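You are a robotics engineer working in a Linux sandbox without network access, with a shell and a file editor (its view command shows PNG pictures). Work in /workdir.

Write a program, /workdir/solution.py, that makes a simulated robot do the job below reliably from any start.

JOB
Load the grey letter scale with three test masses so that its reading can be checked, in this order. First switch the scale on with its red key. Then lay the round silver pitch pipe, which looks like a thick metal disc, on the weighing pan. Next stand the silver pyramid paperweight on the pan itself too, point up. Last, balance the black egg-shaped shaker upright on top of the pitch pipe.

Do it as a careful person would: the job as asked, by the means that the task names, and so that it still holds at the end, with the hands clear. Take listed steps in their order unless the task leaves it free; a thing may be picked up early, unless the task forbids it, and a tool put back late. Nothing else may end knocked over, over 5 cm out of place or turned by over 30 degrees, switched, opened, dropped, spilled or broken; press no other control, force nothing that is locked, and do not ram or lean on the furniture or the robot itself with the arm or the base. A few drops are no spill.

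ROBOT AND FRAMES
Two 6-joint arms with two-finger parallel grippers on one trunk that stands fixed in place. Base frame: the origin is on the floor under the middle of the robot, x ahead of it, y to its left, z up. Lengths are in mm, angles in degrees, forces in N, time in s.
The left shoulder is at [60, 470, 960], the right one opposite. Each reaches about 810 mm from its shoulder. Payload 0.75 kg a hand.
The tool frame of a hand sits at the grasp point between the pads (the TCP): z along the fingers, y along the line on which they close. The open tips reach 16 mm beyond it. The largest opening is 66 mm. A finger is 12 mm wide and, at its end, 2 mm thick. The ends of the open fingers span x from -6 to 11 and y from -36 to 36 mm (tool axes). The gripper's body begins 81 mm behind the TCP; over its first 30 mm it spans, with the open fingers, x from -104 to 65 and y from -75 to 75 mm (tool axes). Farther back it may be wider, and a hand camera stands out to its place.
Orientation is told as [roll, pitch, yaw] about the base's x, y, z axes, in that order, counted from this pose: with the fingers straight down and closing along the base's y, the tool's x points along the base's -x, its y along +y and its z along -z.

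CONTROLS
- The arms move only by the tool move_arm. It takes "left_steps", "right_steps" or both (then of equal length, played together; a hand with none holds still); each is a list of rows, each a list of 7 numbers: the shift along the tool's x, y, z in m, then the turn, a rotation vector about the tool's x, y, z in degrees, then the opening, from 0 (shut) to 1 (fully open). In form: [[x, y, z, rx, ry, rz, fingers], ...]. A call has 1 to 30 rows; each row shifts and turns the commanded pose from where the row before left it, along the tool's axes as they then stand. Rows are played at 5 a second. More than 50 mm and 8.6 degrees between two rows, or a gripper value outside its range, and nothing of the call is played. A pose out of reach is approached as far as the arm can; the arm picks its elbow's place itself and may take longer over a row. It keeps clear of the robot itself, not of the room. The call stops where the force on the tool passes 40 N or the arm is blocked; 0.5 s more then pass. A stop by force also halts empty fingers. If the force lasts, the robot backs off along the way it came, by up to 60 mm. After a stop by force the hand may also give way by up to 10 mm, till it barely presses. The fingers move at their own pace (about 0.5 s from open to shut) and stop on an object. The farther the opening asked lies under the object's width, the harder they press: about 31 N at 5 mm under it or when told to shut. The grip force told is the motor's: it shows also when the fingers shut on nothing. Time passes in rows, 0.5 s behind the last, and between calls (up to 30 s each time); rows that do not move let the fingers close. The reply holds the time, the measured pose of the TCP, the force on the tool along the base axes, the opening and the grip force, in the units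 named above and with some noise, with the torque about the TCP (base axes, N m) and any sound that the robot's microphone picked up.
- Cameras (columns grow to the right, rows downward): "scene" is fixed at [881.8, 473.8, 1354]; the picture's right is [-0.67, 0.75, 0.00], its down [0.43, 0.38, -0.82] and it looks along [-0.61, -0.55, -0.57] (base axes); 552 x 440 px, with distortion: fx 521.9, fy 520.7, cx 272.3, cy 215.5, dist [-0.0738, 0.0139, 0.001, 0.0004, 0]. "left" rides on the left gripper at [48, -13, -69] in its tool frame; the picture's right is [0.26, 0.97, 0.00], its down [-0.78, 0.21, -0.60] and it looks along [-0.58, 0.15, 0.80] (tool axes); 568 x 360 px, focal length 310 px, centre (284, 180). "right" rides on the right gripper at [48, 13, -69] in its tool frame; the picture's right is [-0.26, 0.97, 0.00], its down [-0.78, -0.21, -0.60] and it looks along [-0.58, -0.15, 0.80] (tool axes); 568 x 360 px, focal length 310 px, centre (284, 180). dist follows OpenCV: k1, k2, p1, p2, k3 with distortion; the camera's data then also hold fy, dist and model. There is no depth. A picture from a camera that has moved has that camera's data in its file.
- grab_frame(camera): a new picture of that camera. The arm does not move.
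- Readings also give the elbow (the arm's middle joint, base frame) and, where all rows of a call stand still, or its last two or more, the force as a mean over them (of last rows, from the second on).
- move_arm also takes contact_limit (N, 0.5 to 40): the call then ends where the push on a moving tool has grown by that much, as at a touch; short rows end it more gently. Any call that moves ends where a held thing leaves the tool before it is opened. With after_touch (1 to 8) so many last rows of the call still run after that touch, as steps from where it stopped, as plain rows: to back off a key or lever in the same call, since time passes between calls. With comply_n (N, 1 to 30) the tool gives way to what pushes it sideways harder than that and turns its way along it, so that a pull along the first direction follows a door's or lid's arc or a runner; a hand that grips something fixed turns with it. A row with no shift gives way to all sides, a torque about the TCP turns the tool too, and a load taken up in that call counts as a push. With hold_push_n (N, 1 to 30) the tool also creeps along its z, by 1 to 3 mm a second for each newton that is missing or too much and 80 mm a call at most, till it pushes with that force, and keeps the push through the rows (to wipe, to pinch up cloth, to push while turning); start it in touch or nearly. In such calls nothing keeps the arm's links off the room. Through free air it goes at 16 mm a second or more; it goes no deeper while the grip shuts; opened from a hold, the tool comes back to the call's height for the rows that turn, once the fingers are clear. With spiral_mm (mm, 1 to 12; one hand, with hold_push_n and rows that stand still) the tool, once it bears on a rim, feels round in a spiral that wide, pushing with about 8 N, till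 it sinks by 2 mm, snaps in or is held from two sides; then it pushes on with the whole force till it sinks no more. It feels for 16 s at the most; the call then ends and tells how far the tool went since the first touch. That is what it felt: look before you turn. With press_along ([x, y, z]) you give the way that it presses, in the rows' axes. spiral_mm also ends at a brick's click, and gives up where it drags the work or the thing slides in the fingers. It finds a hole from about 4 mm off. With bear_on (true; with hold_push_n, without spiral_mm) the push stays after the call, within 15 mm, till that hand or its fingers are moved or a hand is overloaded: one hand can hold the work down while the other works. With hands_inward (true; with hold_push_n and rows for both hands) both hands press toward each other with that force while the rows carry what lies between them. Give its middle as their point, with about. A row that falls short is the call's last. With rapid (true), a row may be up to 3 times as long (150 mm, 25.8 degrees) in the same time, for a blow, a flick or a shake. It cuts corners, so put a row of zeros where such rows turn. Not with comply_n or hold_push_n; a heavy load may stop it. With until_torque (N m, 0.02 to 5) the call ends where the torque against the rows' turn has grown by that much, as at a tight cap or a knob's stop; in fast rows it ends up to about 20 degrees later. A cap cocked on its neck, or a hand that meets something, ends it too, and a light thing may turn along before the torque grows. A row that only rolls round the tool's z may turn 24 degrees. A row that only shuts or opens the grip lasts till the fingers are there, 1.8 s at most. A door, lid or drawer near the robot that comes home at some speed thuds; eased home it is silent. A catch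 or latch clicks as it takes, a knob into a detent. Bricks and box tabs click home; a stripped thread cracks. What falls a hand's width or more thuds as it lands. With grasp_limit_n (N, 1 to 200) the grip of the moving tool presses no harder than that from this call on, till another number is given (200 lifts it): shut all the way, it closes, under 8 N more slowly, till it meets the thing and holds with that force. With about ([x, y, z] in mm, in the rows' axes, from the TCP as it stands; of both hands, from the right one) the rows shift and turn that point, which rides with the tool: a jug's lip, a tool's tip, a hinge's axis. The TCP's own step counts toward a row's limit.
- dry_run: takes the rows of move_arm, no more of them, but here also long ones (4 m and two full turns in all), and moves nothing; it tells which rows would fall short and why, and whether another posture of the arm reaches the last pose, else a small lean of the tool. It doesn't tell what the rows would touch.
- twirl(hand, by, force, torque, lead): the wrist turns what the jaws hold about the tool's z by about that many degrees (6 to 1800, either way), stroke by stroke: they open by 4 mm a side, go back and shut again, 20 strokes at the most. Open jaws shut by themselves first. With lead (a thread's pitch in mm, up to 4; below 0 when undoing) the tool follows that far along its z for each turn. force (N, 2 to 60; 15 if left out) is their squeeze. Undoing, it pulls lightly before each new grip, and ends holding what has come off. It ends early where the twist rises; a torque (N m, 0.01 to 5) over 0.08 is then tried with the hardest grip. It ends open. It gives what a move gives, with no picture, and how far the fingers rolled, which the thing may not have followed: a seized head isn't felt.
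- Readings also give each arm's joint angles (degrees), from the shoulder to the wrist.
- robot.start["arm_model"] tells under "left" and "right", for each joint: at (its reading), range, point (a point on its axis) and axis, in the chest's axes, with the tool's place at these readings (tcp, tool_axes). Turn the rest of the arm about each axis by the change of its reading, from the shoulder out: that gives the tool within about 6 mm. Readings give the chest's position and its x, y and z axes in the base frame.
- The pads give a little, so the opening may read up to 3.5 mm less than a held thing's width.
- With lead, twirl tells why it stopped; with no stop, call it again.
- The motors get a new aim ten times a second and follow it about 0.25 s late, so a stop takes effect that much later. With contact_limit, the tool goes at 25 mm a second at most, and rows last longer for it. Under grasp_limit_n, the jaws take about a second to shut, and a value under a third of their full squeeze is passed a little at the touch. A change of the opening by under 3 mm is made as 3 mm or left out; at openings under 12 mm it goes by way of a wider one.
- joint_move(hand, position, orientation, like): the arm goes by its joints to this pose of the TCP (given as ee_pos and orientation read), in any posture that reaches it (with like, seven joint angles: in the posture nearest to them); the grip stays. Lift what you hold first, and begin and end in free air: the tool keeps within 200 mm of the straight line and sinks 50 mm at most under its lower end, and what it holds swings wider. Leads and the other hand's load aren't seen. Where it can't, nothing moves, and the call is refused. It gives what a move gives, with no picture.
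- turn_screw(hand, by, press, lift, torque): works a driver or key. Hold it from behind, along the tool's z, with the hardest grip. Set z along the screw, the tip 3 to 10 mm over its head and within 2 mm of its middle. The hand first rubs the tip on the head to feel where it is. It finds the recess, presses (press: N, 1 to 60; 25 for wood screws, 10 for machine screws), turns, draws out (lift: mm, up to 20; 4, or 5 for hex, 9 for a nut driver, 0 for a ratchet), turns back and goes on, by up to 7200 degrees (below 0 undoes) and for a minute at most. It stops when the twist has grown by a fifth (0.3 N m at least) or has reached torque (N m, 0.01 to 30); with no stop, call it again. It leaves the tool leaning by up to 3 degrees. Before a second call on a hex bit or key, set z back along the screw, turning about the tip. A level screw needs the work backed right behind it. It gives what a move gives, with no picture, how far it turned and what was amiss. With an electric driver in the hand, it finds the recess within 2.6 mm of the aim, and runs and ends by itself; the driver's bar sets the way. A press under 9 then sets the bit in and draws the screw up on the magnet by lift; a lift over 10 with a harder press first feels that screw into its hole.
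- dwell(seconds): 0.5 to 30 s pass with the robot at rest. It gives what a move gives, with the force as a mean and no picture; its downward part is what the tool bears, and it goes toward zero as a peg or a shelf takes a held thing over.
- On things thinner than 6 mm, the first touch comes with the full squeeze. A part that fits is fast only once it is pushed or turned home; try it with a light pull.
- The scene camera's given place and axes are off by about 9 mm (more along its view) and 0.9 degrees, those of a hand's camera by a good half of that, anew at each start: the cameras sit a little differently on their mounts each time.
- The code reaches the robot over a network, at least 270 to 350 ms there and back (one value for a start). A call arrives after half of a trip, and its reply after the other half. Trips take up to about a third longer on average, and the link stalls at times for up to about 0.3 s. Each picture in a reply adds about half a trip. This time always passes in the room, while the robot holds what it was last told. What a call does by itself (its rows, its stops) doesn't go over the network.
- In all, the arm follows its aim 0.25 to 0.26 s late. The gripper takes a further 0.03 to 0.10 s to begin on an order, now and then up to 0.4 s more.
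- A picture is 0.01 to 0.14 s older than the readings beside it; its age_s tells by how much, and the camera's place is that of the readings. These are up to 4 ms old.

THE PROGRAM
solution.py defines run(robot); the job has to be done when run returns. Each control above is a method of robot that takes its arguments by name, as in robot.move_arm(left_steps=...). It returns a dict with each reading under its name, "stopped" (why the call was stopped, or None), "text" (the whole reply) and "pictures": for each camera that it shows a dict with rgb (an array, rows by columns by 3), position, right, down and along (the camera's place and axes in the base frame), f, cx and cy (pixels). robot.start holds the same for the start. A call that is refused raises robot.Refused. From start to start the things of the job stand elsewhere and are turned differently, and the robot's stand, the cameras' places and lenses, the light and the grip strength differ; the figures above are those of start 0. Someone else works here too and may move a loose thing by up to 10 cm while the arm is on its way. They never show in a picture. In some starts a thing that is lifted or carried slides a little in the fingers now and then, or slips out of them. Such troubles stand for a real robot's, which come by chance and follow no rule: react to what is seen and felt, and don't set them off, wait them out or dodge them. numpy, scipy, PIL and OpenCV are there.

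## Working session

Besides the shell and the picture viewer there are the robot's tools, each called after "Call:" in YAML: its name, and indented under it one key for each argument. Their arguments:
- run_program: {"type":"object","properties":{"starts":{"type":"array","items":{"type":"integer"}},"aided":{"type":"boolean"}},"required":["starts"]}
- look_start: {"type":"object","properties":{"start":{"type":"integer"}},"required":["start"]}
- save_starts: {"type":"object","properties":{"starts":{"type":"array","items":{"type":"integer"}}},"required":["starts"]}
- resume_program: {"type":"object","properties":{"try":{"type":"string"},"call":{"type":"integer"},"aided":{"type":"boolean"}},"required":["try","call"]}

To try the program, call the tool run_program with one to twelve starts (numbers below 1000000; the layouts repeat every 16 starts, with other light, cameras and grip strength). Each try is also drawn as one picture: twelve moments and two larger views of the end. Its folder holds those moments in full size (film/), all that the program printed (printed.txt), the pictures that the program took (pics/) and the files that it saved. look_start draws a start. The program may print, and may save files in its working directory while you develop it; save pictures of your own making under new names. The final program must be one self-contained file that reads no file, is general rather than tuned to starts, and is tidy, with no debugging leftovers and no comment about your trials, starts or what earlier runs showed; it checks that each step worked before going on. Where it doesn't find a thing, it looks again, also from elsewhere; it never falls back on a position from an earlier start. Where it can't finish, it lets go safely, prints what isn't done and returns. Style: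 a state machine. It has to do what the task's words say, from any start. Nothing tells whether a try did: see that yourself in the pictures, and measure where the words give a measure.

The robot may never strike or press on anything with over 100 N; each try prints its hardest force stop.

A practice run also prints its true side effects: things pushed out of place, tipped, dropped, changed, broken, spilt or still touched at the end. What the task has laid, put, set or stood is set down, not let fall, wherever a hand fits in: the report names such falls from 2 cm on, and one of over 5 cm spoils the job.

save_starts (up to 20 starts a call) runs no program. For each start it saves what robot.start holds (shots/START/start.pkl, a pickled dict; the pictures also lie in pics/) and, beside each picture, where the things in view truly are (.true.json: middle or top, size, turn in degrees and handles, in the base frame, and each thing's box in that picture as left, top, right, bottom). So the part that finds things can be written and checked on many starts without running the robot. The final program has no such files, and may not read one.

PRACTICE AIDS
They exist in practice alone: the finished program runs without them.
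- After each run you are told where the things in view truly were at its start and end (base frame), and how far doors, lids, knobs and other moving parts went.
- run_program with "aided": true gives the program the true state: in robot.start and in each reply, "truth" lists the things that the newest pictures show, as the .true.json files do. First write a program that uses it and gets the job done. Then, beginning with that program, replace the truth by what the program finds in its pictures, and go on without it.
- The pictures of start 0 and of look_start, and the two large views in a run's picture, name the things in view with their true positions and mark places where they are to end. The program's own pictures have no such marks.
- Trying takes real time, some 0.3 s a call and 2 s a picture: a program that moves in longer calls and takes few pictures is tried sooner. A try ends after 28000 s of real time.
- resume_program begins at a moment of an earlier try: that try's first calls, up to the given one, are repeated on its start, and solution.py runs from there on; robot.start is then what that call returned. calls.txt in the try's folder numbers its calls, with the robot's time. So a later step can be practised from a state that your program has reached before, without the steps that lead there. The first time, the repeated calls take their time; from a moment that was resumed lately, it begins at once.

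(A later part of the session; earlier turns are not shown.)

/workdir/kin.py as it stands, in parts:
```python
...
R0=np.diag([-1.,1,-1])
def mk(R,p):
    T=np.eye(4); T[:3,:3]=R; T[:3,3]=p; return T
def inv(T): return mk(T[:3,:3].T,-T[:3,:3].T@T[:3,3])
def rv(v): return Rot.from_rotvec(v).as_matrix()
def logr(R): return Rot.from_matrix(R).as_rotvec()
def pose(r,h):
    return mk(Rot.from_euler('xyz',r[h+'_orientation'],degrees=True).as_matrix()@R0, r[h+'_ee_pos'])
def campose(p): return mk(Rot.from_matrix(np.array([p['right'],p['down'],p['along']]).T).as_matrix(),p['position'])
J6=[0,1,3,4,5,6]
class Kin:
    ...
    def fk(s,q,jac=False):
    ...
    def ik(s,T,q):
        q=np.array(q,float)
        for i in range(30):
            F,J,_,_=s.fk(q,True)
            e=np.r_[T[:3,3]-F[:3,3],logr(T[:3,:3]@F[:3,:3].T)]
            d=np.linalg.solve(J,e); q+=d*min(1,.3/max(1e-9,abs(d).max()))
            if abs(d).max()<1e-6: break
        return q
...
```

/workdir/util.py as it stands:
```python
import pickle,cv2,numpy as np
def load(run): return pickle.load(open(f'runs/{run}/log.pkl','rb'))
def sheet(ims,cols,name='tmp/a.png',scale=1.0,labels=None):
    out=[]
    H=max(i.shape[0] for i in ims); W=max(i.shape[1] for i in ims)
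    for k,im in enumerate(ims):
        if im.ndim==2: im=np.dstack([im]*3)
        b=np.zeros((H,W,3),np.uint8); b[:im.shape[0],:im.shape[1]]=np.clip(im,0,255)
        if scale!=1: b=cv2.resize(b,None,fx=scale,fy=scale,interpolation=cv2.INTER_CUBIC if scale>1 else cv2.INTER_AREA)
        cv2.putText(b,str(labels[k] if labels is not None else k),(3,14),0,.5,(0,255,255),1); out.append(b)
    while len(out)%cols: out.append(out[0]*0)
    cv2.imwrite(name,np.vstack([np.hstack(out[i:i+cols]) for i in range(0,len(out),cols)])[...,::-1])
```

View /workdir/tmp/a.png

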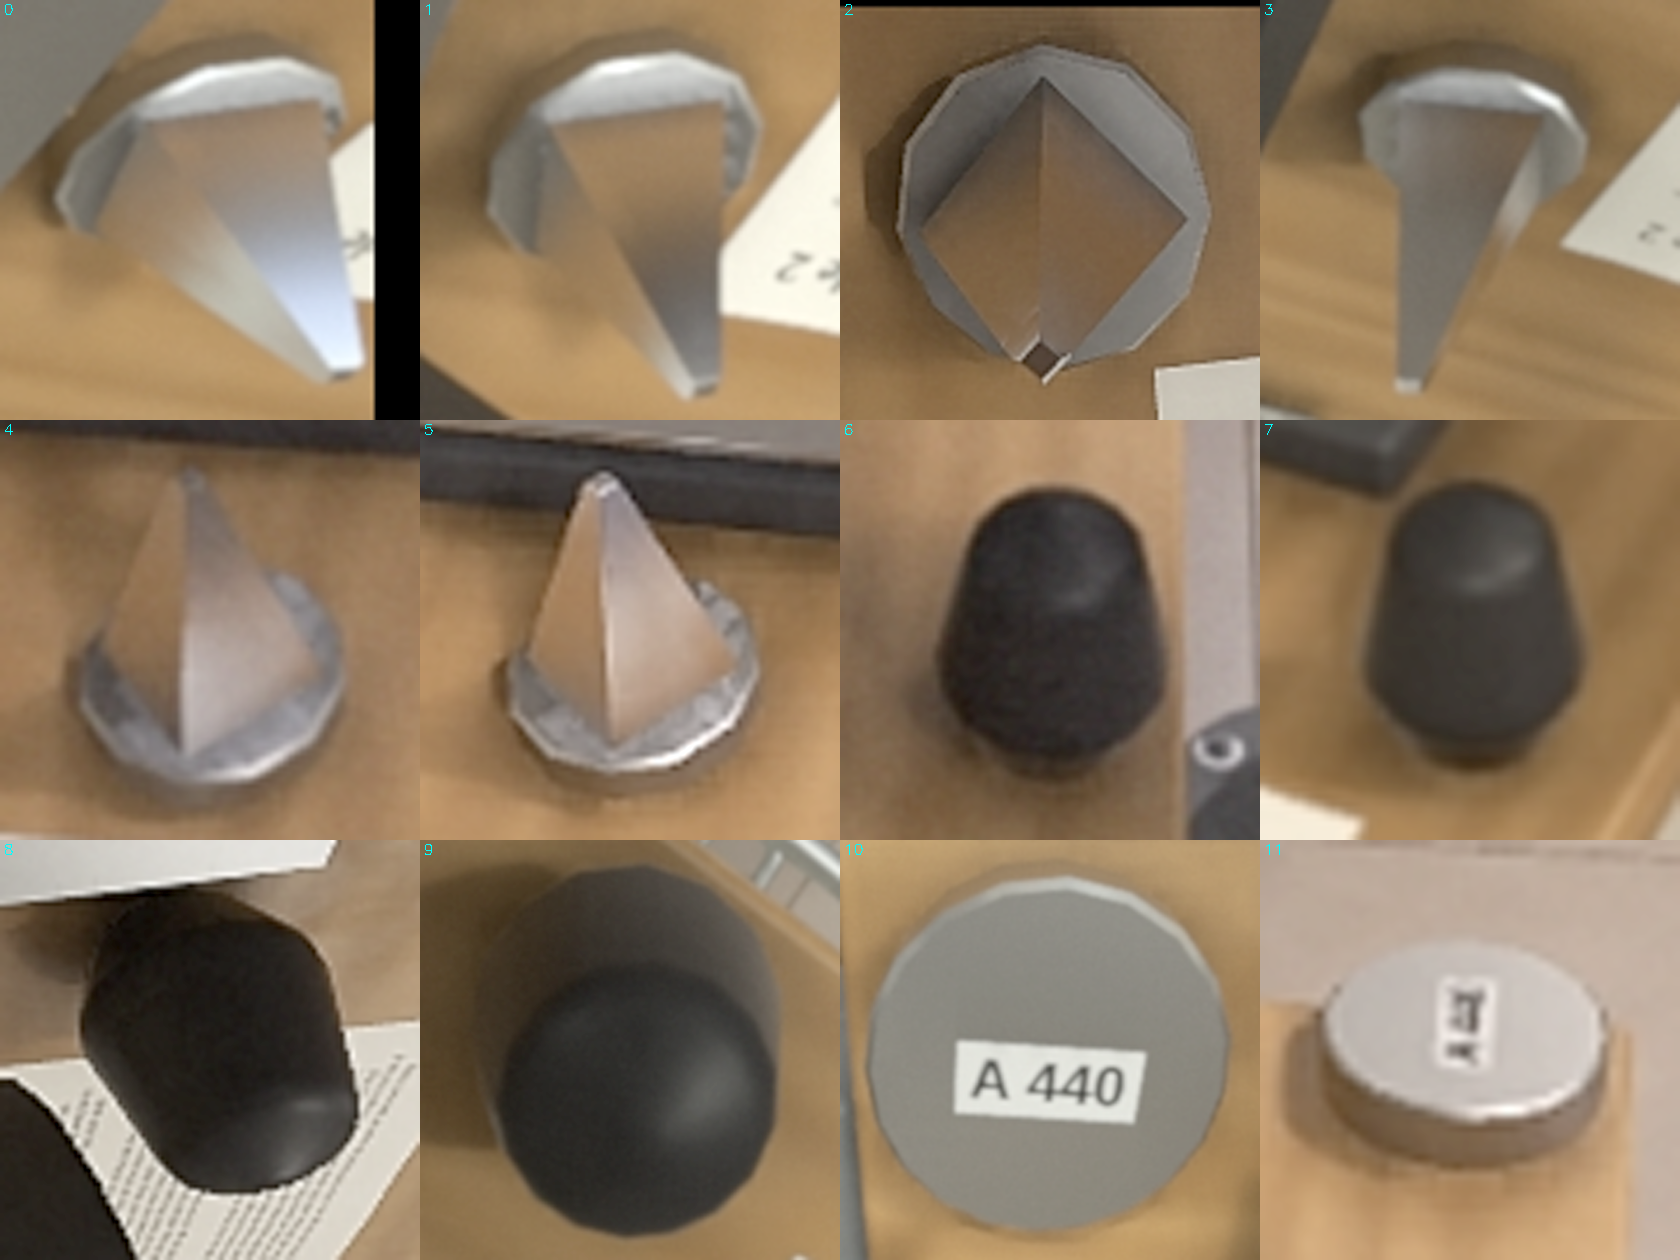

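```bash
cd /workdir && python3 - <<'E'
from util import *
import json
L=load('002_start1')
for n,k,r in L:
    if n=='grab_frame':
        print([(t['name'],t.get('box'),t.get('boxes')) for t in r['truth']][:6]); print(r['pictures']['left'].keys()); break
for t in json.load(open('shots/1/pics/000_left.true.json'))['things']: print(t['name'],t.get('centre'),t.get('size'),t.get('yaw'),t.get('box'))
from kin import *
for s in (0,1,2,3):
    d=pickle.load(open(f'shots/{s}/start.pkl','rb'))
    for h in ('left','right'):
        print(s,h,np.round((inv(pose(d,h))@campose(d['pictures'][h]))[:3].T.ravel(),3))
E
```

```text
[('letter scale power key', None, None), ('pitch pipe', None, None), ('letter scale weighing pan', None, None), ('pyramid paperweight', None, None), ('tall hand shaker', None, None), ('letter scale tare key', None, None)]
dict_keys(['position', 'right', 'down', 'along', 'f', 'cx', 'cy', 'age_s', 'rgb'])
letter scale power key [391.0, 128.0, 824.0] None None [191, 68, 216, 94]
pitch pipe [375.0, -19.0, 808.0] [60.0, 60.0, 16.0] 35.0 [11, 0, 89, 62]
letter scale weighing pan None [166.0, 132.0] -135.0 None
pyramid paperweight [666.0, 148.0, 836.0] [56.0, 56.0, 72.0] -142.0 [187, 229, 223, 279]
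tall hand shaker [432.0, 300.0, 834.0] [55.0, 55.0, 68.0] -85.0 [322, 120, 368, 172]
letter scale tare key [371.0, 108.0, 824.0] None None [170, 43, 199, 72]
letter scale pan [482.0, 86.0, 831.0] None None [71, 56, 249, 217]
letter scale [465.0, 103.0, 811.0] [170.0, 190.0, 22.0] -135.0 [69, 20, 283, 169]
internet router pairing key [611.0, -57.0, 834.0] None None None
letter scale cord [586.0, -166.0, 816.0] None None None
internet router power switch [635.0, -81.0, 837.0] None None None
internet router right aerial [676.0, -144.0, 882.0] None None None
letter scale plug [666.0, -268.0, 930.0] [34.0, 36.0, 43.0] -135.0 None
internet router [691.0, -38.0, 816.0] [200.0, 120.0, 32.0] -135.0 [95, 234, 156, 294]
paper shredder start key [185.0, -253.0, 682.0] None None None
paper shredder feed lid [336.0, -320.0, 686.0] None None None
0 left [ 2.5600e-01  9.6700e-01 -2.0000e-03 -7.7600e-01  2.0400e-01 -5.9700e-01
 -5.7700e-01  1.5400e-01  8.0200e-01  4.7641e+01 -1.2997e+01 -6.9644e+01]
0 right [-2.5700e-01  9.6600e-01 -1.0000e-03 -7.7500e-01 -2.0700e-01 -5.9700e-01
 -5.7700e-01 -1.5300e-01  8.0200e-01  4.8782e+01  1.3435e+01 -6.9546e+01]
1 left [  0.256   0.967   0.     -0.776   0.206  -0.597  -0.577   0.153   0.803
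  47.961 -12.778 -69.381]
1 right [-2.5500e-01  9.6700e-01  1.0000e-03 -7.7500e-01 -2.0400e-01 -5.9800e-01
 -5.7800e-01 -1.5300e-01  8.0200e-01  4.8781e+01  1.3138e+01 -6.9343e+01]
2 left [  0.258   0.966  -0.     -0.775   0.207  -0.597  -0.577   0.154   0.802
  47.788 -12.517 -69.752]
2 right [-2.5400e-01  9.6700e-01  1.0000e-03 -7.7700e-01 -2.0300e-01 -5.9600e-01
 -5.7700e-01 -1.5200e-01  8.0300e-01  4.8786e+01  1.3250e+01 -6.9628e+01]
3 left [  0.256   0.967   0.     -0.776   0.206  -0.597  -0.577   0.153   0.803
  47.938 -12.794 -69.652]
3 right [-2.5600e-01  9.6700e-01  1.0000e-03 -7.7600e-01 -2.0500e-01 -5.9700e-01
 -5.7600e-01 -1.5400e-01  8.0300e-01  4.8531e+01  1.3157e+01 -6.9642e+01]
```

Call:
save_starts:
  starts: [16,17,18,19,20,21,22,23,24,25,26,27,28,29,30,31,32,33,34,35]

```text
shots/16: start.pkl, pics/000_scene.true.json, pics/000_right.true.json, pics/000_left.true.json
shots/17: start.pkl, pics/000_scene.true.json, pics/000_right.true.json, pics/000_left.true.json
shots/18: start.pkl, pics/000_scene.true.json, pics/000_right.true.json, pics/000_left.true.json
shots/19: start.pkl, pics/000_scene.true.json, pics/000_right.true.json, pics/000_left.true.json
shots/20: start.pkl, pics/000_scene.true.json, pics/000_right.true.json, pics/000_left.true.json
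shots/21: start.pkl, pics/000_scene.true.json, pics/000_right.true.json, pics/000_left.true.json
shots/22: start.pkl, pics/000_scene.true.json, pics/000_right.true.json, pics/000_left.true.json
shots/23: start.pkl, pics/000_scene.true.json, pics/000_right.true.json, pics/000_left.true.json
shots/24: start.pkl, pics/000_scene.true.json, pics/000_right.true.json, pics/000_left.true.json
shots/25: start.pkl, pics/000_scene.true.json, pics/000_right.true.json, pics/000_left.true.json
shots/26: start.pkl, pics/000_scene.true.json, pics/000_right.true.json, pics/000_left.true.json
shots/27: start.pkl, pics/000_scene.true.json, pics/000_right.true.json, pics/000_left.true.json
shots/28: start.pkl, pics/000_scene.true.json, pics/000_right.true.json, pics/000_left.true.json
shots/29: start.pkl, pics/000_scene.true.json, pics/000_right.true.json, pics/000_left.true.json
shots/30: start.pkl, pics/000_scene.true.json, pics/000_right.true.json, pics/000_left.true.json
shots/31: start.pkl, pics/000_scene.true.json, pics/000_right.true.json, pics/000_left.true.json
shots/32: start.pkl, pics/000_scene.true.json, pics/000_right.true.json, pics/000_left.true.json
shots/33: start.pkl, pics/000_scene.true.json, pics/000_right.true.json, pics/000_left.true.json
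shots/34: start.pkl, pics/000_scene.true.json, pics/000_right.true.json, pics/000_left.true.json
shots/35: start.pkl, pics/000_scene.true.json, pics/000_right.true.json, pics/000_left.true.json
```

```bash
cd /workdir && python3 - <<'E'
from util import *
from kin import *
d=pickle.load(open(f'shots/0/start.pkl','rb'))
M=inv(pose(d,'left'))@campose(d['pictures']['left'])
for (u,v),y in (((192,103),-33),((191,131),-33),((408,155),33),((394,178),33),((305,130),0)):
    r=M[:3,:3]@[(u-284)/309.7,(v-180)/309.7,1]; print(np.round(M[:3,3]+r*(y-M[1,3])/r[1],1), np.round(M[:3,3]+r*(16-M[2,3])/r[2],1))
A=[r['pictures']['left']['rgb'] for n,k,r,c in load('003_start0') if n=='grab_frame' and 'left' in r['pictures']]
g=lambda c:(255*(c/255.)**.5).astype(np.uint8)
S=lambda s:cv2.imread(f'shots/{s}/pics/000_scene.png')[...,::-1].copy()
sheet([g(A[33]),g(A[34]),g(cv2.resize(S(13)[0:150,310:490],None,fx=2.4,fy=2.4,interpolation=cv2.INTER_CUBIC)),g(cv2.resize(S(5)[130:280,0:200],None,fx=2.4,fy=2.4,interpolation=cv2.INTER_CUBIC))],2,scale=1.3)
E
```

```text
[ -2.4 -33.   33.9] [  6.3 -29.5  16. ]
[-15.4 -33.   37. ] [ -3.  -29.1  16. ]
[11.6 33.   4.8] [ 6.2 39.9 16. ]
[ 3.1 33.   5. ] [-3.5 39.8 16. ]
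[17.5  0.  -7.1] [ 6.3  4.8 16. ]
```

View /workdir/tmp/a.png

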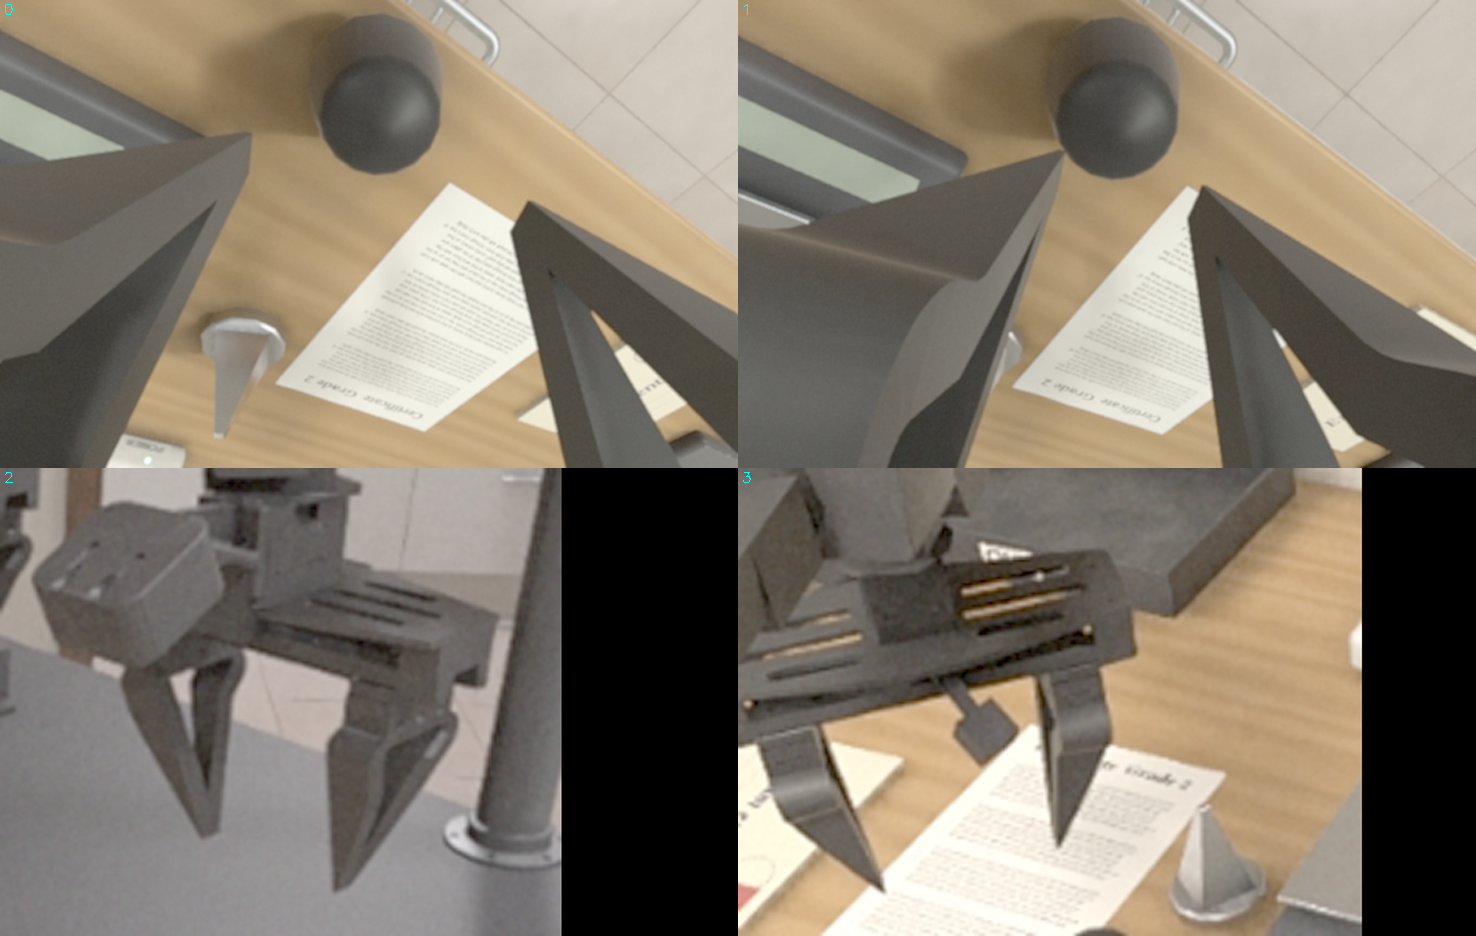

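```bash
cd /workdir && cat > vis.py <<'E'
import numpy as np, cv2
from kin import *
class View:
    def __init__(s,p,T=None):
        s.rgb=p['rgb']; s.T=campose(p) if T is None else T
        s.f=np.array([p['f'],p.get('fy',p['f'])]); s.c=np.array([p['cx'],p['cy']])-.5
        s.dist=np.array(p.get('dist',np.zeros(5)),float)
        s.img=cv2.GaussianBlur(s.rgb.astype(np.float32),(0,0),.8)
        s.h,s.w=s.rgb.shape[:2]
    def project(s,P,T=None):
        T=s.T if T is None else T
        C=(P-T[:3,3])@T[:3,:3]; x=C[...,:2]/np.maximum(C[...,2:],1)
        if s.dist.any():
            k1,k2,p1,p2,k3=s.dist; r=np.minimum((x**2).sum(-1,keepdims=True),1.5); a,b=x[...,:1],x[...,1:]
            x=x*(1+r*(k1+r*(k2+r*k3)))+np.concatenate([2*p1*a*b+p2*(r+2*a*a),p1*(r+2*b*b)+2*p2*a*b],-1)
        return x*s.f+s.c
    def at(s,uv,img=None):
        img=s.img if img is None else img
        u=uv.reshape(-1,2).astype(np.float32); n=len(u)
        u=np.pad(u,((0,-n%1024),(0,0))).reshape(-1,1024,2)
        o=cv2.remap(img,u,None,cv2.INTER_LINEAR,borderMode=cv2.BORDER_REPLICATE)
        return o.reshape((-1,)+img.shape[2:])[:n].reshape(uv.shape[:-1]+img.shape[2:])
    def inside(s,uv,m=2): return (uv[...,0]>m)&(uv[...,1]>m)&(uv[...,0]<s.w-1-m)&(uv[...,1]<s.h-1-m)
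    def normals(s,P,D,T=None):
        uv=s.project(P,T); t=s.project(P+.2*D,T)-uv; t/=np.linalg.norm(t,axis=-1,keepdims=True)+1e-9
        return uv,np.stack([t[...,1],-t[...,0]],-1)
    def snap(s,uv,n,reach,W=None):
        t=np.arange(-reach-1,reach+1.01,.5)
        pr=s.at(uv[:,None]+t[None,:,None]*n[:,None]); g=pr[:,2:]-pr[:,:-2]; t=t[1:-1]
        m=np.linalg.norm(g,axis=-1)
        if W is not None:
            m=np.where(np.abs(W).sum(1)[:,None]>0,np.einsum('ijk,ik->ij',g,W),m)
        pk=(m[:,1:-1]>=m[:,2:])&(m[:,1:-1]>=m[:,:-2])
        k=np.argmax(pk*m[:,1:-1]*np.exp(-.5*(t[1:-1]/reach)**2),1)+1; i=np.arange(len(k))
        a,b,c=m[i,k-1],m[i,k],m[i,k+1]
        d=t[k]+.5*np.clip(.5*(a-c)/np.minimum(a-2*b+c,-1e-6),-1,1)
        return uv+d[:,None]*n, b*pk[i,k-1]
def seg(a,b,n,m=.1):
    a=np.array(a,float);b=np.array(b,float); t=np.linspace(m,1-m,n)[:,None]
    return a+t*(b-a), np.tile((b-a)/np.linalg.norm(b-a),(n,1))
def dT(x): return mk(rv(np.radians(x[3:6])),x[:3])
E
cat > fitfinger.py <<'E'
from vis import *; from util import *
from scipy.optimize import least_squares
def model(g,gap):
    xa,xb,ua,va,ub,t=g; P=[];D=[]
    for s in (-1,1):
        y=s*gap/2
        for a,b,n in (((xa+ua,y+s*(t+va),-24),(xa,y+s*t,16),16),((xa,y,16),(xb,y,16),6),((xb,y,16),(xb+ub,y,-24),16)):
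            p,d=seg(a,b,n,.2 if n==6 else .06); P.append(p); D.append(-s*d)
    return np.vstack(P),np.vstack(D)
data=[]
for s in range(36):
    d=pickle.load(open(f'shots/{s}/start.pkl','rb'))
    for h in ('left','right'): data.append(([(View(d['pictures'][h]),66)],inv(pose(d,h))@campose(d['pictures'][h]),f'{s}{h}'))
for run,h in (('003_start0','left'),('003_start4','right')):
    L=load(run); P=[r['pictures'][h] for n,k,r,c in L if n=='grab_frame' and h in r['pictures']]
    data.append(([(View(P[i]),g) for i,g in ((30,66),(31,33),(33,66),(34,33))],inv(pose(L[0][2],h))@campose(L[0][2]['pictures'][h]),run))
g=np.array([5,-5,14,8,-14,.5]); X=np.zeros((len(data),6))
grid=np.stack(np.meshgrid(*[np.arange(-10,10.1,1.)]*3),-1).reshape(-1,3)
def coarse(i):
    vs,M,_=data[i]; v,gap=vs[0]; P,D=model(g,gap); uv,n=v.normals(P,D,M)
    lg=np.log(cv2.GaussianBlur(v.img.mean(2),(0,0),1.2)+10)
    U=v.project(P[None]-grid[:,None],M)
    sc=np.clip(v.at(U+2.5*n,lg)-v.at(U-2.5*n,lg),-.2,.5).mean(1); X[i]=np.r_[grid[sc.argmax()],0,0,0]
for it,reach in enumerate((12,8,4,3,2,2)):
    obs=[]
    for i,(vs,M,_) in enumerate(data):
        if it in(0,2): coarse(i)
        o=[]
        for v,gap in vs:
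            P,D=model(g,gap); uv,n=v.normals(P,D,dT(X[i])@M); q,st=v.snap(uv,n,reach,np.ones((len(uv),3))/3**.5)
            o.append((q,n,np.clip(st/15,0,1)*v.inside(uv)))
        obs.append(o)
    def res(i,x,g):
        vs,M,_=data[i]; T=M.copy(); T[:3,3]+=x[:3]; T[:3,:3]=rv(np.radians(x[3:]))@T[:3,:3]
        return np.r_[np.concatenate([((v.project(model(g,gap)[0],T)-q)*n).sum(1)*w/.3 for (v,gap),(q,n,w) in zip(vs,obs[i])]),x[:3]/4,x[3:]/.4]
    dT=lambda x,: None
    for k in range(3):
        H=np.zeros((6+6*len(data),)*2); b=np.zeros(len(H)); rms=[]
        for i in range(len(data)):
            z=np.r_[g,X[i]]; r=res(i,X[i],g); J=np.array([(res(i,(z+e)[6:],(z+e)[:6])-r)/1e-3 for e in np.eye(12)*1e-3]).T
            w=1/(1+(r/reach)**2); w[-6:]=1; ix=np.r_[0:6,6+6*i:12+6*i]
            H[np.ix_(ix,ix)]+=J.T@(J*w[:,None]); b[ix]+=J.T@(r*w); rms.append(np.mean(abs(r[:-6]))*.3)
        d=-np.linalg.solve(H,b); g=g+d[:6]; X+=d[6:].reshape(-1,6)
    class DT:
        def __init__(s,x): s.x=x
        def __matmul__(s,M): T=M.copy(); T[:3,3]+=s.x[:3]; T[:3,:3]=rv(np.radians(s.x[3:]))@T[:3,:3]; return T
    dT=DT
    print(np.round(g,2),np.round(np.percentile(rms,[50,90,100]),2))
print(X[0:72:2].mean(0).round(2),X[1:72:2].mean(0).round(2),X.std(0).round(2),abs(X).max(0).round(2)); print(X[[0,72,9,73]].round(2))
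E
python3 fitfinger.py
```

```text
[ 8.32 -1.55 10.13 11.41 -6.87  0.16] [1.35 1.9  3.21]
[ 7.61 -2.59 10.21 10.92 -6.65  1.05] [0.39 1.32 1.76]
[ 8.74 -1.19 10.23 10.34 -6.81  1.64] [0.2  0.35 0.9 ]
[ 8.64 -1.29 10.39  9.91 -6.76  1.75] [0.17 0.27 0.81]
[ 8.79 -1.26 10.42  9.77 -6.78  1.33] [0.15 0.21 0.57]
[ 8.84 -1.25 10.41  9.79 -6.78  1.19] [0.15 0.21 0.49]
[-0.52  3.14  0.32  1.64 -0.18  0.71] [ 0.23 -4.13 -0.57 -1.68  0.12 -0.54] [3.68 4.2  5.09 1.76 0.57 0.77] [ 9.36  7.78 14.16  2.88  1.27  1.48]
[[  0.7   -0.08   1.71   2.25   0.4    0.9 ]
 [  1.08   0.63   0.93   2.6    0.38   1.23]
 [  9.21  -0.32 -13.68  -2.04   0.65  -1.4 ]
 [  9.36  -0.43 -14.16  -2.18   0.64  -1.42]]
```

```bash
cd /workdir && sed -i 's/xa,xb,ua,va,ub,t=g;/xa,xb,ua,va,ub,t,vb,g0,zt=g;/; s/y=s\*gap\/2/y=s*(gap\/2+g0)/; s/(xa,y+s\*t,16),16)/(xa,y+s*t,zt),16)/; s/((xa,y,16),(xb,y,16),6),((xb,y,16),(xb+ub,y,-24),16)/((xa,y,zt),(xb,y,zt),6),((xb,y,zt),(xb+ub,y+s*vb,-24),16)/; s/g=np.array(\[5,-5,14,8,-14,.5\])/g=np.array([8.8,-1.2,10.4,9.8,-6.8,1.2,0,0,16]); G=9/; s/(6+6\*len(data),)/(G+6*len(data),)/; s/(z+e)\[6:\],(z+e)\[:6\]/(z+e)[G:],(z+e)[:G]/; s/np.eye(12)/np.eye(G+6)/; s/np.r_\[0:6,6+6\*i:12+6\*i\]/np.r_[0:G,G+6*i:G+6+6*i]/; s/g=g+d\[:6\]; X+=d\[6:\]/g=g+d[:G]; X+=d[G:]/; s/(12,8,4,3,2,2)/(8,6,4,3,2,2)/' fitfinger.py && python3 fitfinger.py
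```

```text
[  9.14  -0.62   8.9   14.6  -12.69   1.88   3.09  -0.13  15.83] [0.26 0.51 0.8 ]
[  9.09  -0.61   8.16  16.53 -14.01   2.18   3.84  -0.17  15.37] [0.23 0.39 0.63]
[  9.    -0.73   7.99  17.   -14.19   2.21   3.94  -0.15  15.32] [0.15 0.25 0.46]
[  9.    -0.69   8.    16.74 -14.01   2.3    3.87  -0.2   15.09] [0.13 0.2  0.33]
[  9.01  -0.71   8.02  16.7  -14.02   2.27   3.87  -0.18  15.13] [0.12 0.16 0.32]
[  9.    -0.73   8.03  16.67 -13.99   2.24   3.85  -0.17  15.14] [0.12 0.16 0.27]
[-0.69 -0.33  0.54 -0.14 -0.06 -0.  ] [ 0.39 -0.73 -0.23  0.02  0.02  0.16] [4.26 3.15 5.01 0.31 0.29 0.34] [10.26  7.92 13.7   0.83  0.63  0.95]
[[  0.61  -4.67   2.67  -0.13   0.28  -0.08]
 [  0.75  -4.51   1.96  -0.02   0.44   0.03]
 [ 10.14   4.44 -12.6    0.1    0.02  -0.47]
 [ 10.22   4.5  -13.02   0.1    0.11  -0.46]]
```

```bash
cd /workdir && python3 - <<'E'
from util import *; from kin import *
np.set_printoptions(linewidth=200,suppress=True,precision=2)
for run,h in (('003_start0','left'),('003_start4','right')):
    L=load(run); K=Kin(L[0][2],h); qp=K.q(L[0][2]); print(run)
    out=[]
    for n,k,r,c in L:
        if n!='move_arm' or h+'_steps' not in k: continue
        q=K.q(r); qc=K.ik(c[h],q); _,J,A,P=K.fk(q,True)
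        tau=J.T@np.r_[np.array(r[h+'_mean force'])/1000,r[h+'_moment']]
        out.append((np.degrees(q-qp),np.degrees(qc-q),tau)); qp=q
    for o in out[14:]: print(' '.join('%5.1f'%x for x in o[0]),'|',' '.join('%5.2f'%x for x in o[1]),'|',' '.join('%5.2f'%x for x in o[2]))
    E=np.array([o[1] for o in out]);Tq=np.array([o[2] for o in out])
    for j in range(6):
        p=np.polyfit(Tq[:,j],E[:,j],1); print(j,p,np.std(E[:,j]-np.polyval(p,Tq[:,j])).round(3))
E
```

```text
003_start0
 -6.1 -10.7   1.7   0.1  15.2 -34.1 |  0.20 -2.00 -0.42 -0.15 -0.11  0.30 |  0.30  3.17  0.71  0.03 -1.33 -0.02
 -3.1  13.0  -3.2  -0.1 -39.9  11.8 | -0.20  0.33 -0.50 -0.07 -0.67  0.07 |  0.30  1.93  5.70  0.13  4.68 -0.00
  0.7  -7.5   1.1   0.1  11.9  21.1 |  0.04 -2.54  0.23 -0.15 -0.25  0.50 | -0.17  3.23  0.33 -0.19 -1.33 -0.07
  2.3 -12.4  13.7  -0.2  19.4   3.5 |  0.10 -2.32  1.15  0.05 -0.60  0.23 | -0.30 -0.72 -5.79 -0.17 -5.05 -0.04
  7.0   9.0 -16.0  -0.1 -11.3 -21.5 | -0.02 -0.32  1.02  0.09 -0.98 -0.20 | -0.24  0.40  2.71  0.02  2.77  0.04
-13.8  -1.8   8.0   0.4  13.5 -11.9 | -0.09 -2.82  1.67 -0.31 -0.78 -0.12 |  0.31 -1.10 -6.27  0.24 -5.69  0.08
 10.6   5.3  -5.8  -0.2 -23.3   2.5 |  0.05  0.27 -0.27 -0.08 -0.87  0.34 | -0.22  2.36  6.13  0.04  5.05  0.04
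  0.5   0.2  -1.3  -0.2  -7.7  -2.6 |  0.11  0.12  0.04  0.09 -0.74  0.11 | -0.70  1.69  5.07 -0.21  4.15 -0.02
  0.0   3.6   0.2  -0.0   8.9   6.4 |  0.03  0.52 -0.44  0.12  0.06  0.42 |  0.12  1.07  3.78 -0.04  3.04 -0.06
 -3.4   2.3  -0.8   0.2 -10.3  21.5 | -0.10 -0.01  0.31 -0.02 -1.02  0.31 |  0.29  1.68  5.29 -0.03  4.32 -0.09
 -4.5   0.1   1.7   0.1  17.1  -5.8 | -0.07 -0.08 -0.15 -0.14 -0.24  0.21 |  0.30  0.39  1.37  0.21  0.96  0.07
  1.3  -4.3  -1.3  -0.4   1.1 -23.8 | -0.01 -2.92  0.99  0.27 -1.00 -0.31 | -0.25  4.41  2.18 -0.13 -0.16 -0.00
 16.6   7.9 -11.2   0.0  19.5  17.8 | -0.01 -0.29  1.02  0.26 -0.93  0.26 |  0.11  3.64  6.66 -0.05  5.60 -0.01
  0.0   7.6   1.7   0.1  -2.0   0.0 | -0.04  0.72 -0.73  0.19 -0.49  0.23 | -0.14  2.16  5.11  0.06  4.91  0.02
 -0.0   0.4  -0.8   0.0   0.3  -0.0 | -0.01  0.29  0.07  0.19 -0.77  0.26 | -0.08  3.32  6.62  0.08  5.67  0.03
 -0.0  -6.1   0.3   0.0   1.1  -0.0 | -0.00 -2.13 -0.26  0.17 -0.31  0.28 |  0.16  2.22 -0.79 -0.02 -2.38  0.01
-26.6   1.8  -0.2   0.3 -32.5  -0.3 |  0.06 -0.23  0.68 -0.18 -1.25  0.56 | -0.24  2.42  5.73 -0.13  5.20 -0.05
 -0.0   3.2  -0.9   0.3  -0.3  -0.1 |  0.07 -1.32  2.75 -0.52 -2.23  0.62 |  0.29  2.79  6.08 -0.01  5.41 -0.03
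 -0.1  -0.1   0.4  -0.1  -0.7  -0.0 |  0.13 -1.20  2.38 -0.44 -1.57  0.62 |  0.32 -2.45 -1.55  0.05 -0.31  0.00
 -0.0   0.1  -0.9  -0.0   1.3   0.0 |  0.13 -3.39  2.07 -0.44 -1.58  0.62 | -0.08  4.88  3.27  0.02  1.03  0.04
 -4.1 -20.1  26.9  -0.2  30.3   0.4 | -0.03 -2.32  1.03 -0.19 -0.72  0.18 |  0.11 -0.32 -5.27  0.14 -4.76 -0.03
 -0.1  -0.1   5.4   0.0  -6.0  -0.1 |  0.06 -1.16  0.63 -0.20 -0.77  0.29 |  0.30 -1.24 -4.47  0.12 -2.87  0.02
  0.0   0.0   0.4  -0.1  -0.3   0.0 |  0.03 -1.18  0.23 -0.10 -0.45  0.24 |  0.18 -1.17 -4.81  0.17 -3.16  0.01
 -0.1  -0.1  -4.6   0.2   5.7  -0.1 |  0.17 -2.10 -0.19 -0.29 -0.11  0.39 |  0.21  3.23  0.84 -0.04 -1.18 -0.01
0 [-0.08 -0.01] 0.112
1 [-0.16 -0.87] 1.203
2 [-0.04  0.57] 0.835
3 [-0.41 -0.06] 0.187
4 [-0.05 -0.76] 0.512
5 [-3.04  0.2 ] 0.239
003_start4
  8.9 -17.2   0.4   0.2  15.4  33.6 |  0.30 -1.47  0.14 -0.09 -0.63  0.46 | -0.29  2.27  2.37 -0.10 -0.21  0.00
  5.6  47.1 -46.6  -0.2  24.0 -10.7 |  0.02  0.06 -0.73  0.08 -0.10 -0.36 | -0.29  1.64  4.99 -0.07  3.01  0.01
 -1.1 -15.4  10.3  -0.1  -1.8 -21.6 | -0.13 -2.25  0.56  0.12 -0.50 -0.30 |  0.30 -0.50 -5.34  0.06 -3.64  0.03
 -3.4 -36.7  41.8  -0.0 -26.2  -2.9 | -0.43 -1.48  0.65  0.16 -0.69 -0.60 |  0.39 -0.31 -4.02  0.19 -2.01  0.00
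-10.9  28.0 -33.9   0.1  21.2  21.3 | -0.29 -0.06 -0.22  0.08 -0.32  0.08 |  0.16  1.27  4.82  0.04  2.50  0.00
 22.2 -21.2  31.5   0.1 -24.0  11.9 |  0.15 -1.80  0.82 -0.05 -0.85  0.05 | -0.33 -0.30 -4.39 -0.14 -2.31 -0.01
-17.2  31.3 -38.9  -0.0  26.6  -3.0 | -0.24 -0.18 -0.28 -0.01 -0.13  0.12 |  0.19  1.56  4.98  0.16  2.65 -0.04
 -0.7   9.7 -19.2  -0.1  14.8   2.7 | -0.22 -0.14 -0.29  0.10 -0.01  0.28 |  0.25  1.53  4.77  0.17  3.05 -0.06
 -0.2  -8.5  26.9   0.2 -24.2  -6.4 | -0.12 -1.86  0.17 -0.09 -0.50 -0.04 |  0.21 -0.24 -5.05  0.24 -3.36  0.05
  5.3  12.3 -21.2  -0.1  16.7 -21.1 | -0.00 -0.38  0.14 -0.04 -0.36 -0.34 | -0.29  1.96  5.86 -0.10  3.67  0.05
  6.9 -20.7  40.2   0.1 -36.8   5.5 | -0.04 -2.05  0.83 -0.11 -0.87  0.06 | -0.31 -0.01 -4.56 -0.01 -2.76  0.03
 -1.8  -0.6 -13.6  -0.2  20.4  24.4 | -0.42 -1.81 -0.21  0.16 -0.19 -0.05 |  0.26  2.74  2.56  0.23 -0.03 -0.03
 24.6   5.6   2.0   0.0 -10.8 -18.4 |  0.33 -0.19 -0.31  0.10 -0.51  0.03 | -0.18  1.41  5.21 -0.10  3.26  0.04
 -0.0   5.9   7.6   0.1 -14.3  -0.1 |  0.34  0.11  0.52  0.00 -0.83  0.17 | -0.20 -2.31 -2.14 -0.08 -0.16  0.01
  0.1   0.0   0.3  -0.1  -0.4   0.0 |  0.26  0.09  0.25  0.12 -0.44  0.13 | -0.39 -2.49 -2.45  0.01 -0.32  0.12
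  0.2  -3.9  -8.4   0.0  15.1   0.2 |  0.06 -2.26  0.22  0.10 -0.86 -0.04 | -0.33  3.21  2.24 -0.23 -0.30 -0.05
-39.7  29.5 -52.7   0.2  19.2  -0.1 | -0.27 -1.00  1.39 -0.10 -1.38  0.10 | -0.09  3.79  6.63 -0.14  5.40 -0.01
 -0.1   2.6   0.8  -0.1  -1.6  -0.1 | -0.20 -1.64  2.81  0.00 -1.97  0.18 |  0.22 -1.39  0.01  0.01  0.97  0.04
 -0.0  -0.1   1.0  -0.0  -0.8  -0.0 | -0.19 -1.49  1.85  0.00 -1.16  0.19 |  0.20 -3.07 -3.33  0.11 -1.81 -0.00
 -0.0   0.3  -4.2   0.0   3.7  -0.0 | -0.19 -3.78  3.80  0.00 -2.61  0.19 |  0.05  4.19  4.22 -0.04  2.34  0.03
 12.3  -1.6   3.1   0.0  -8.3   0.1 |  0.03 -2.32  1.43 -0.01 -1.91  0.13 | -0.00  3.92  4.09  0.09  2.60 -0.02
 -0.0   1.9   0.0   0.0  -1.0  -0.0 |  0.07 -0.89  1.65 -0.02 -1.46  0.17 | -0.18 -0.79  1.01 -0.16  1.75 -0.02
  0.0   0.5  -0.5  -0.0   0.5   0.0 |  0.07 -1.41  2.14 -0.01 -1.93  0.17 |  0.09  3.53  6.52 -0.05  5.45  0.01
  0.0  -1.0   0.2   0.0   0.1   0.0 |  0.07 -3.71  1.75 -0.02 -1.54  0.16 | -0.08  1.81 -1.37 -0.09 -2.68 -0.01
0 [-0.68 -0.05] 0.16
1 [-0.14 -0.93] 1.023
2 [-0.05  0.64] 0.942
3 [0.09 0.04] 0.11
4 [-0.01 -0.77] 0.598
5 [-1.75  0.01] 0.236
```

```bash
cd /workdir && python3 - <<'E'
from util import *; from kin import *
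np.set_printoptions(linewidth=200,suppress=True,precision=2)
for run,h in (('003_start0','left'),('003_start4','right')):
    L=load(run); K=Kin(L[0][2],h); qp=K.q(L[0][2]); print(run)
    S=pose(L[0][2],h); C=S@inv(mk(R0,S[:3,3]))
    out=[]
    for n,k,r,c in L:
        if n!='move_arm' or h+'_steps' not in k: continue
        q=K.q(r); qc=K.ik(C@c[h],q); _,J,A,P=K.fk(q,True)
        tau=J[:3,:3].T@np.array(r[h+'_mean force'])/1000
        out.append((np.degrees(q-qp),np.degrees(qc-q),tau)); qp=q
    for o in out[20:]: print(' '.join('%5.1f'%x for x in o[0]),'|',' '.join('%5.2f'%x for x in o[1]),'|',' '.join('%5.2f'%x for x in o[2]))
E
```

```text
003_start0
 10.6   5.3  -5.8  -0.2 -23.3   2.5 |  0.08  0.45 -0.36 -0.09 -0.46  0.26 | -0.25  1.91  5.68
  0.5   0.2  -1.3  -0.2  -7.7  -2.6 |  0.15  0.30 -0.07  0.10 -0.32  0.02 | -0.69  1.47  4.85
  0.0   3.6   0.2  -0.0   8.9   6.4 |  0.07  0.63 -0.40  0.11  0.40  0.34 |  0.09  1.40  4.11
 -3.4   2.3  -0.8   0.2 -10.3  21.5 | -0.07  0.09  0.38 -0.05 -0.69  0.22 |  0.24  1.55  5.16
 -4.5   0.1   1.7   0.1  17.1  -5.8 | -0.04  0.02 -0.09 -0.24  0.09  0.14 |  0.33  0.82  1.80
  1.3  -4.3  -1.3  -0.4   1.1 -23.8 |  0.03 -2.70  0.79  0.19 -0.54 -0.38 | -0.22  4.78  2.55
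 16.6   7.9 -11.2   0.0  19.5  17.8 |  0.02 -0.23  1.18  0.30 -0.65  0.20 |  0.11  4.08  7.09
  0.0   7.6   1.7   0.1  -2.0   0.0 | -0.00  0.57 -0.12  0.23 -0.45  0.17 | -0.12  1.69  4.65
 -0.0   0.4  -0.8   0.0   0.3  -0.0 |  0.03  0.14  0.68  0.23 -0.72  0.20 | -0.05  3.77  7.06
 -0.0  -6.1   0.3   0.0   1.1  -0.0 |  0.03 -2.07 -0.10  0.21 -0.03  0.21 |  0.18  2.36 -0.66
-26.6   1.8  -0.2   0.3 -32.5  -0.3 |  0.09 -0.14  0.73 -0.32 -0.93  0.47 | -0.26  1.97  5.28
 -0.0   3.2  -0.9   0.3  -0.3  -0.1 |  0.10 -1.28  2.91 -0.66 -1.97  0.53 |  0.30  2.45  5.73
 -0.1  -0.1   0.4  -0.1  -0.7  -0.0 |  0.15 -1.17  2.54 -0.58 -1.31  0.53 |  0.34 -2.91 -2.01
 -0.0   0.1  -0.9  -0.0   1.3   0.0 |  0.17 -3.30  2.12 -0.58 -1.26  0.53 | -0.06  5.26  3.65
 -4.1 -20.1  26.9  -0.2  30.3   0.4 |  0.02 -2.15  0.86 -0.42 -0.26  0.15 |  0.08  0.08 -4.87
 -0.1  -0.1   5.4   0.0  -6.0  -0.1 |  0.10 -1.06  0.56 -0.43 -0.35  0.26 |  0.32 -1.68 -4.92
  0.0   0.0   0.4  -0.1  -0.3   0.0 |  0.07 -1.08  0.15 -0.33 -0.03  0.22 |  0.19 -1.64 -5.28
 -0.1  -0.1  -4.6   0.2   5.7  -0.1 |  0.22 -1.94 -0.37 -0.51  0.35  0.35 |  0.20  3.57  1.18
003_start4
-17.2  31.3 -38.9  -0.0  26.6  -3.0 | -0.20  0.10 -0.35 -0.02  0.18  0.06 |  0.16  1.97  5.40
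 -0.7   9.7 -19.2  -0.1  14.8   2.7 | -0.17  0.17 -0.39  0.08  0.29  0.23 |  0.20  1.96  5.20
 -0.2  -8.5  26.9   0.2 -24.2  -6.4 | -0.07 -1.63  0.15 -0.11 -0.21 -0.09 |  0.27 -0.63 -5.44
  5.3  12.3 -21.2  -0.1  16.7 -21.1 |  0.04 -0.16  0.19 -0.02 -0.13 -0.40 | -0.24  2.35  6.24
  6.9 -20.7  40.2   0.1 -36.8   5.5 | -0.02 -1.90  0.85  0.00 -0.55 -0.06 | -0.28 -0.43 -4.98
 -1.8  -0.6 -13.6  -0.2  20.4  24.4 | -0.41 -1.56 -0.30  0.23  0.15 -0.15 |  0.24  3.15  2.97
 24.6   5.6   2.0   0.0 -10.8 -18.4 |  0.33 -0.08 -0.28  0.40 -0.22 -0.15 | -0.14  1.16  4.96
 -0.0   5.9   7.6   0.1 -14.3  -0.1 |  0.40  0.15  0.66  0.33 -0.59 -0.04 | -0.19 -2.75 -2.59
  0.1   0.0   0.3  -0.1  -0.4   0.0 |  0.32  0.13  0.39  0.44 -0.20 -0.08 | -0.27 -2.90 -2.86
  0.2  -3.9  -8.4   0.0  15.1   0.2 |  0.05 -2.15  0.24  0.40 -0.57 -0.22 | -0.38  3.62  2.65
-39.7  29.5 -52.7   0.2  19.2  -0.1 | -0.21 -0.81  1.55 -0.15 -1.23  0.06 | -0.10  4.20  7.04
 -0.1   2.6   0.8  -0.1  -1.6  -0.1 | -0.14 -1.48  3.05 -0.05 -1.86  0.14 |  0.26 -1.55 -0.16
 -0.0  -0.1   1.0  -0.0  -0.8  -0.0 | -0.13 -1.34  2.09 -0.05 -1.04  0.15 |  0.20 -3.50 -3.76
 -0.0   0.3  -4.2   0.0   3.7  -0.0 | -0.13 -3.59  3.96 -0.05 -2.46  0.15 |  0.08  4.61  4.64
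 12.3  -1.6   3.1   0.0  -8.3   0.1 |  0.08 -2.17  1.67  0.05 -1.79  0.08 | -0.03  3.57  3.73
 -0.0   1.9   0.0   0.0  -1.0  -0.0 |  0.12 -0.79  1.99  0.05 -1.40  0.12 | -0.19 -0.93  0.87
  0.0   0.5  -0.5  -0.0   0.5   0.0 |  0.12 -1.30  2.48  0.05 -1.87  0.12 |  0.11  3.96  6.96
  0.0  -1.0   0.2   0.0   0.1   0.0 |  0.11 -3.56  1.98  0.05 -1.42  0.12 | -0.08  1.60 -1.58
```

```bash
cd /workdir && python3 - <<'E'
from util import *; from kin import *
from scipy.optimize import least_squares
np.set_printoptions(linewidth=200,suppress=True,precision=2)
for run,h in (('003_start0','left'),('003_start4','right')):
    L=load(run); K=Kin(L[0][2],h); print(run)
    S=pose(L[0][2],h); C=S@inv(mk(R0,S[:3,3]))
    out=[]
    for n,k,r,c in L:
        if n!='move_arm' or h+'_steps' not in k: continue
        F=K.fk(np.radians(r[h+'_joint angles'])[J6]); T=pose(r,h); Tc=C@c[h]
        w=lambda T:np.linalg.norm(T[:3,3]-200*T[:3,2]-K.sh)
        out.append(np.r_[F[:3,3]-T[:3,3],np.degrees(logr(F[:3,:3]@T[:3,:3].T)),w(T),w(Tc),r[h+'_mean force']@((T[:3,3]-K.sh)/np.linalg.norm(T[:3,3]-K.sh))])
    out=np.array(out); print(out.mean(0),out.std(0)); print(out[20:,6:].T)
    print(np.linalg.norm(np.diff(K.pt,axis=0),axis=1), np.linalg.norm(K.T0[:3,3]-K.pt[4]))
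E
```

```text
003_start0
[  0.11   0.08  -0.12  -0.01  -0.01   0.02 571.13 570.41  -4.64] [ 0.29  0.29  0.32  0.04  0.05  0.04 15.61 15.49 16.82]
[[572.07 574.31 574.08 575.4  572.5  574.67 590.7  588.58 589.57 589.16 589.28 590.34 589.9  590.93 543.98 530.8  529.77 541.11]
 [572.7  574.44 574.76 574.77 572.66 573.34 589.28 588.74 588.74 589.28 588.38 586.71 586.71 588.38 541.98 529.38 529.38 541.98]
 [-24.51 -22.5  -17.93 -24.41  -6.97   1.81 -29.53 -22.09 -29.95  11.88 -27.47 -29.13   1.62  -3.08  21.85  16.44  18.01   4.07]]
[ 48.   305.91 199.93 100.03 104.81] 199.80985961658644
003_start4
[ -0.     0.04   0.04   0.01   0.    -0.   480.14 479.07  -3.91] [ 0.24  0.3   0.29  0.04  0.06  0.05 77.55 77.45 14.36]
[[513.35 559.77 490.49 547.63 425.13 473.4  466.76 440.19 439.22 468.54 590.23 589.25 588.05 592.97 589.33 589.33 589.92 589.72]
 [514.34 560.55 490.01 547.2  421.93 474.38 467.71 437.8  437.8  467.71 588.33 585.29 585.29 588.33 587.23 586.8  586.8  587.23]
 [-17.32 -21.01  19.2  -23.04  15.89  -3.48 -15.08   1.83   2.36  -0.62 -28.88  -4.14  10.87 -13.58 -10.49  -8.43 -28.79  15.03]]
[ 48.1  305.82 199.95 100.02 104.7 ] 199.70851258772126
```

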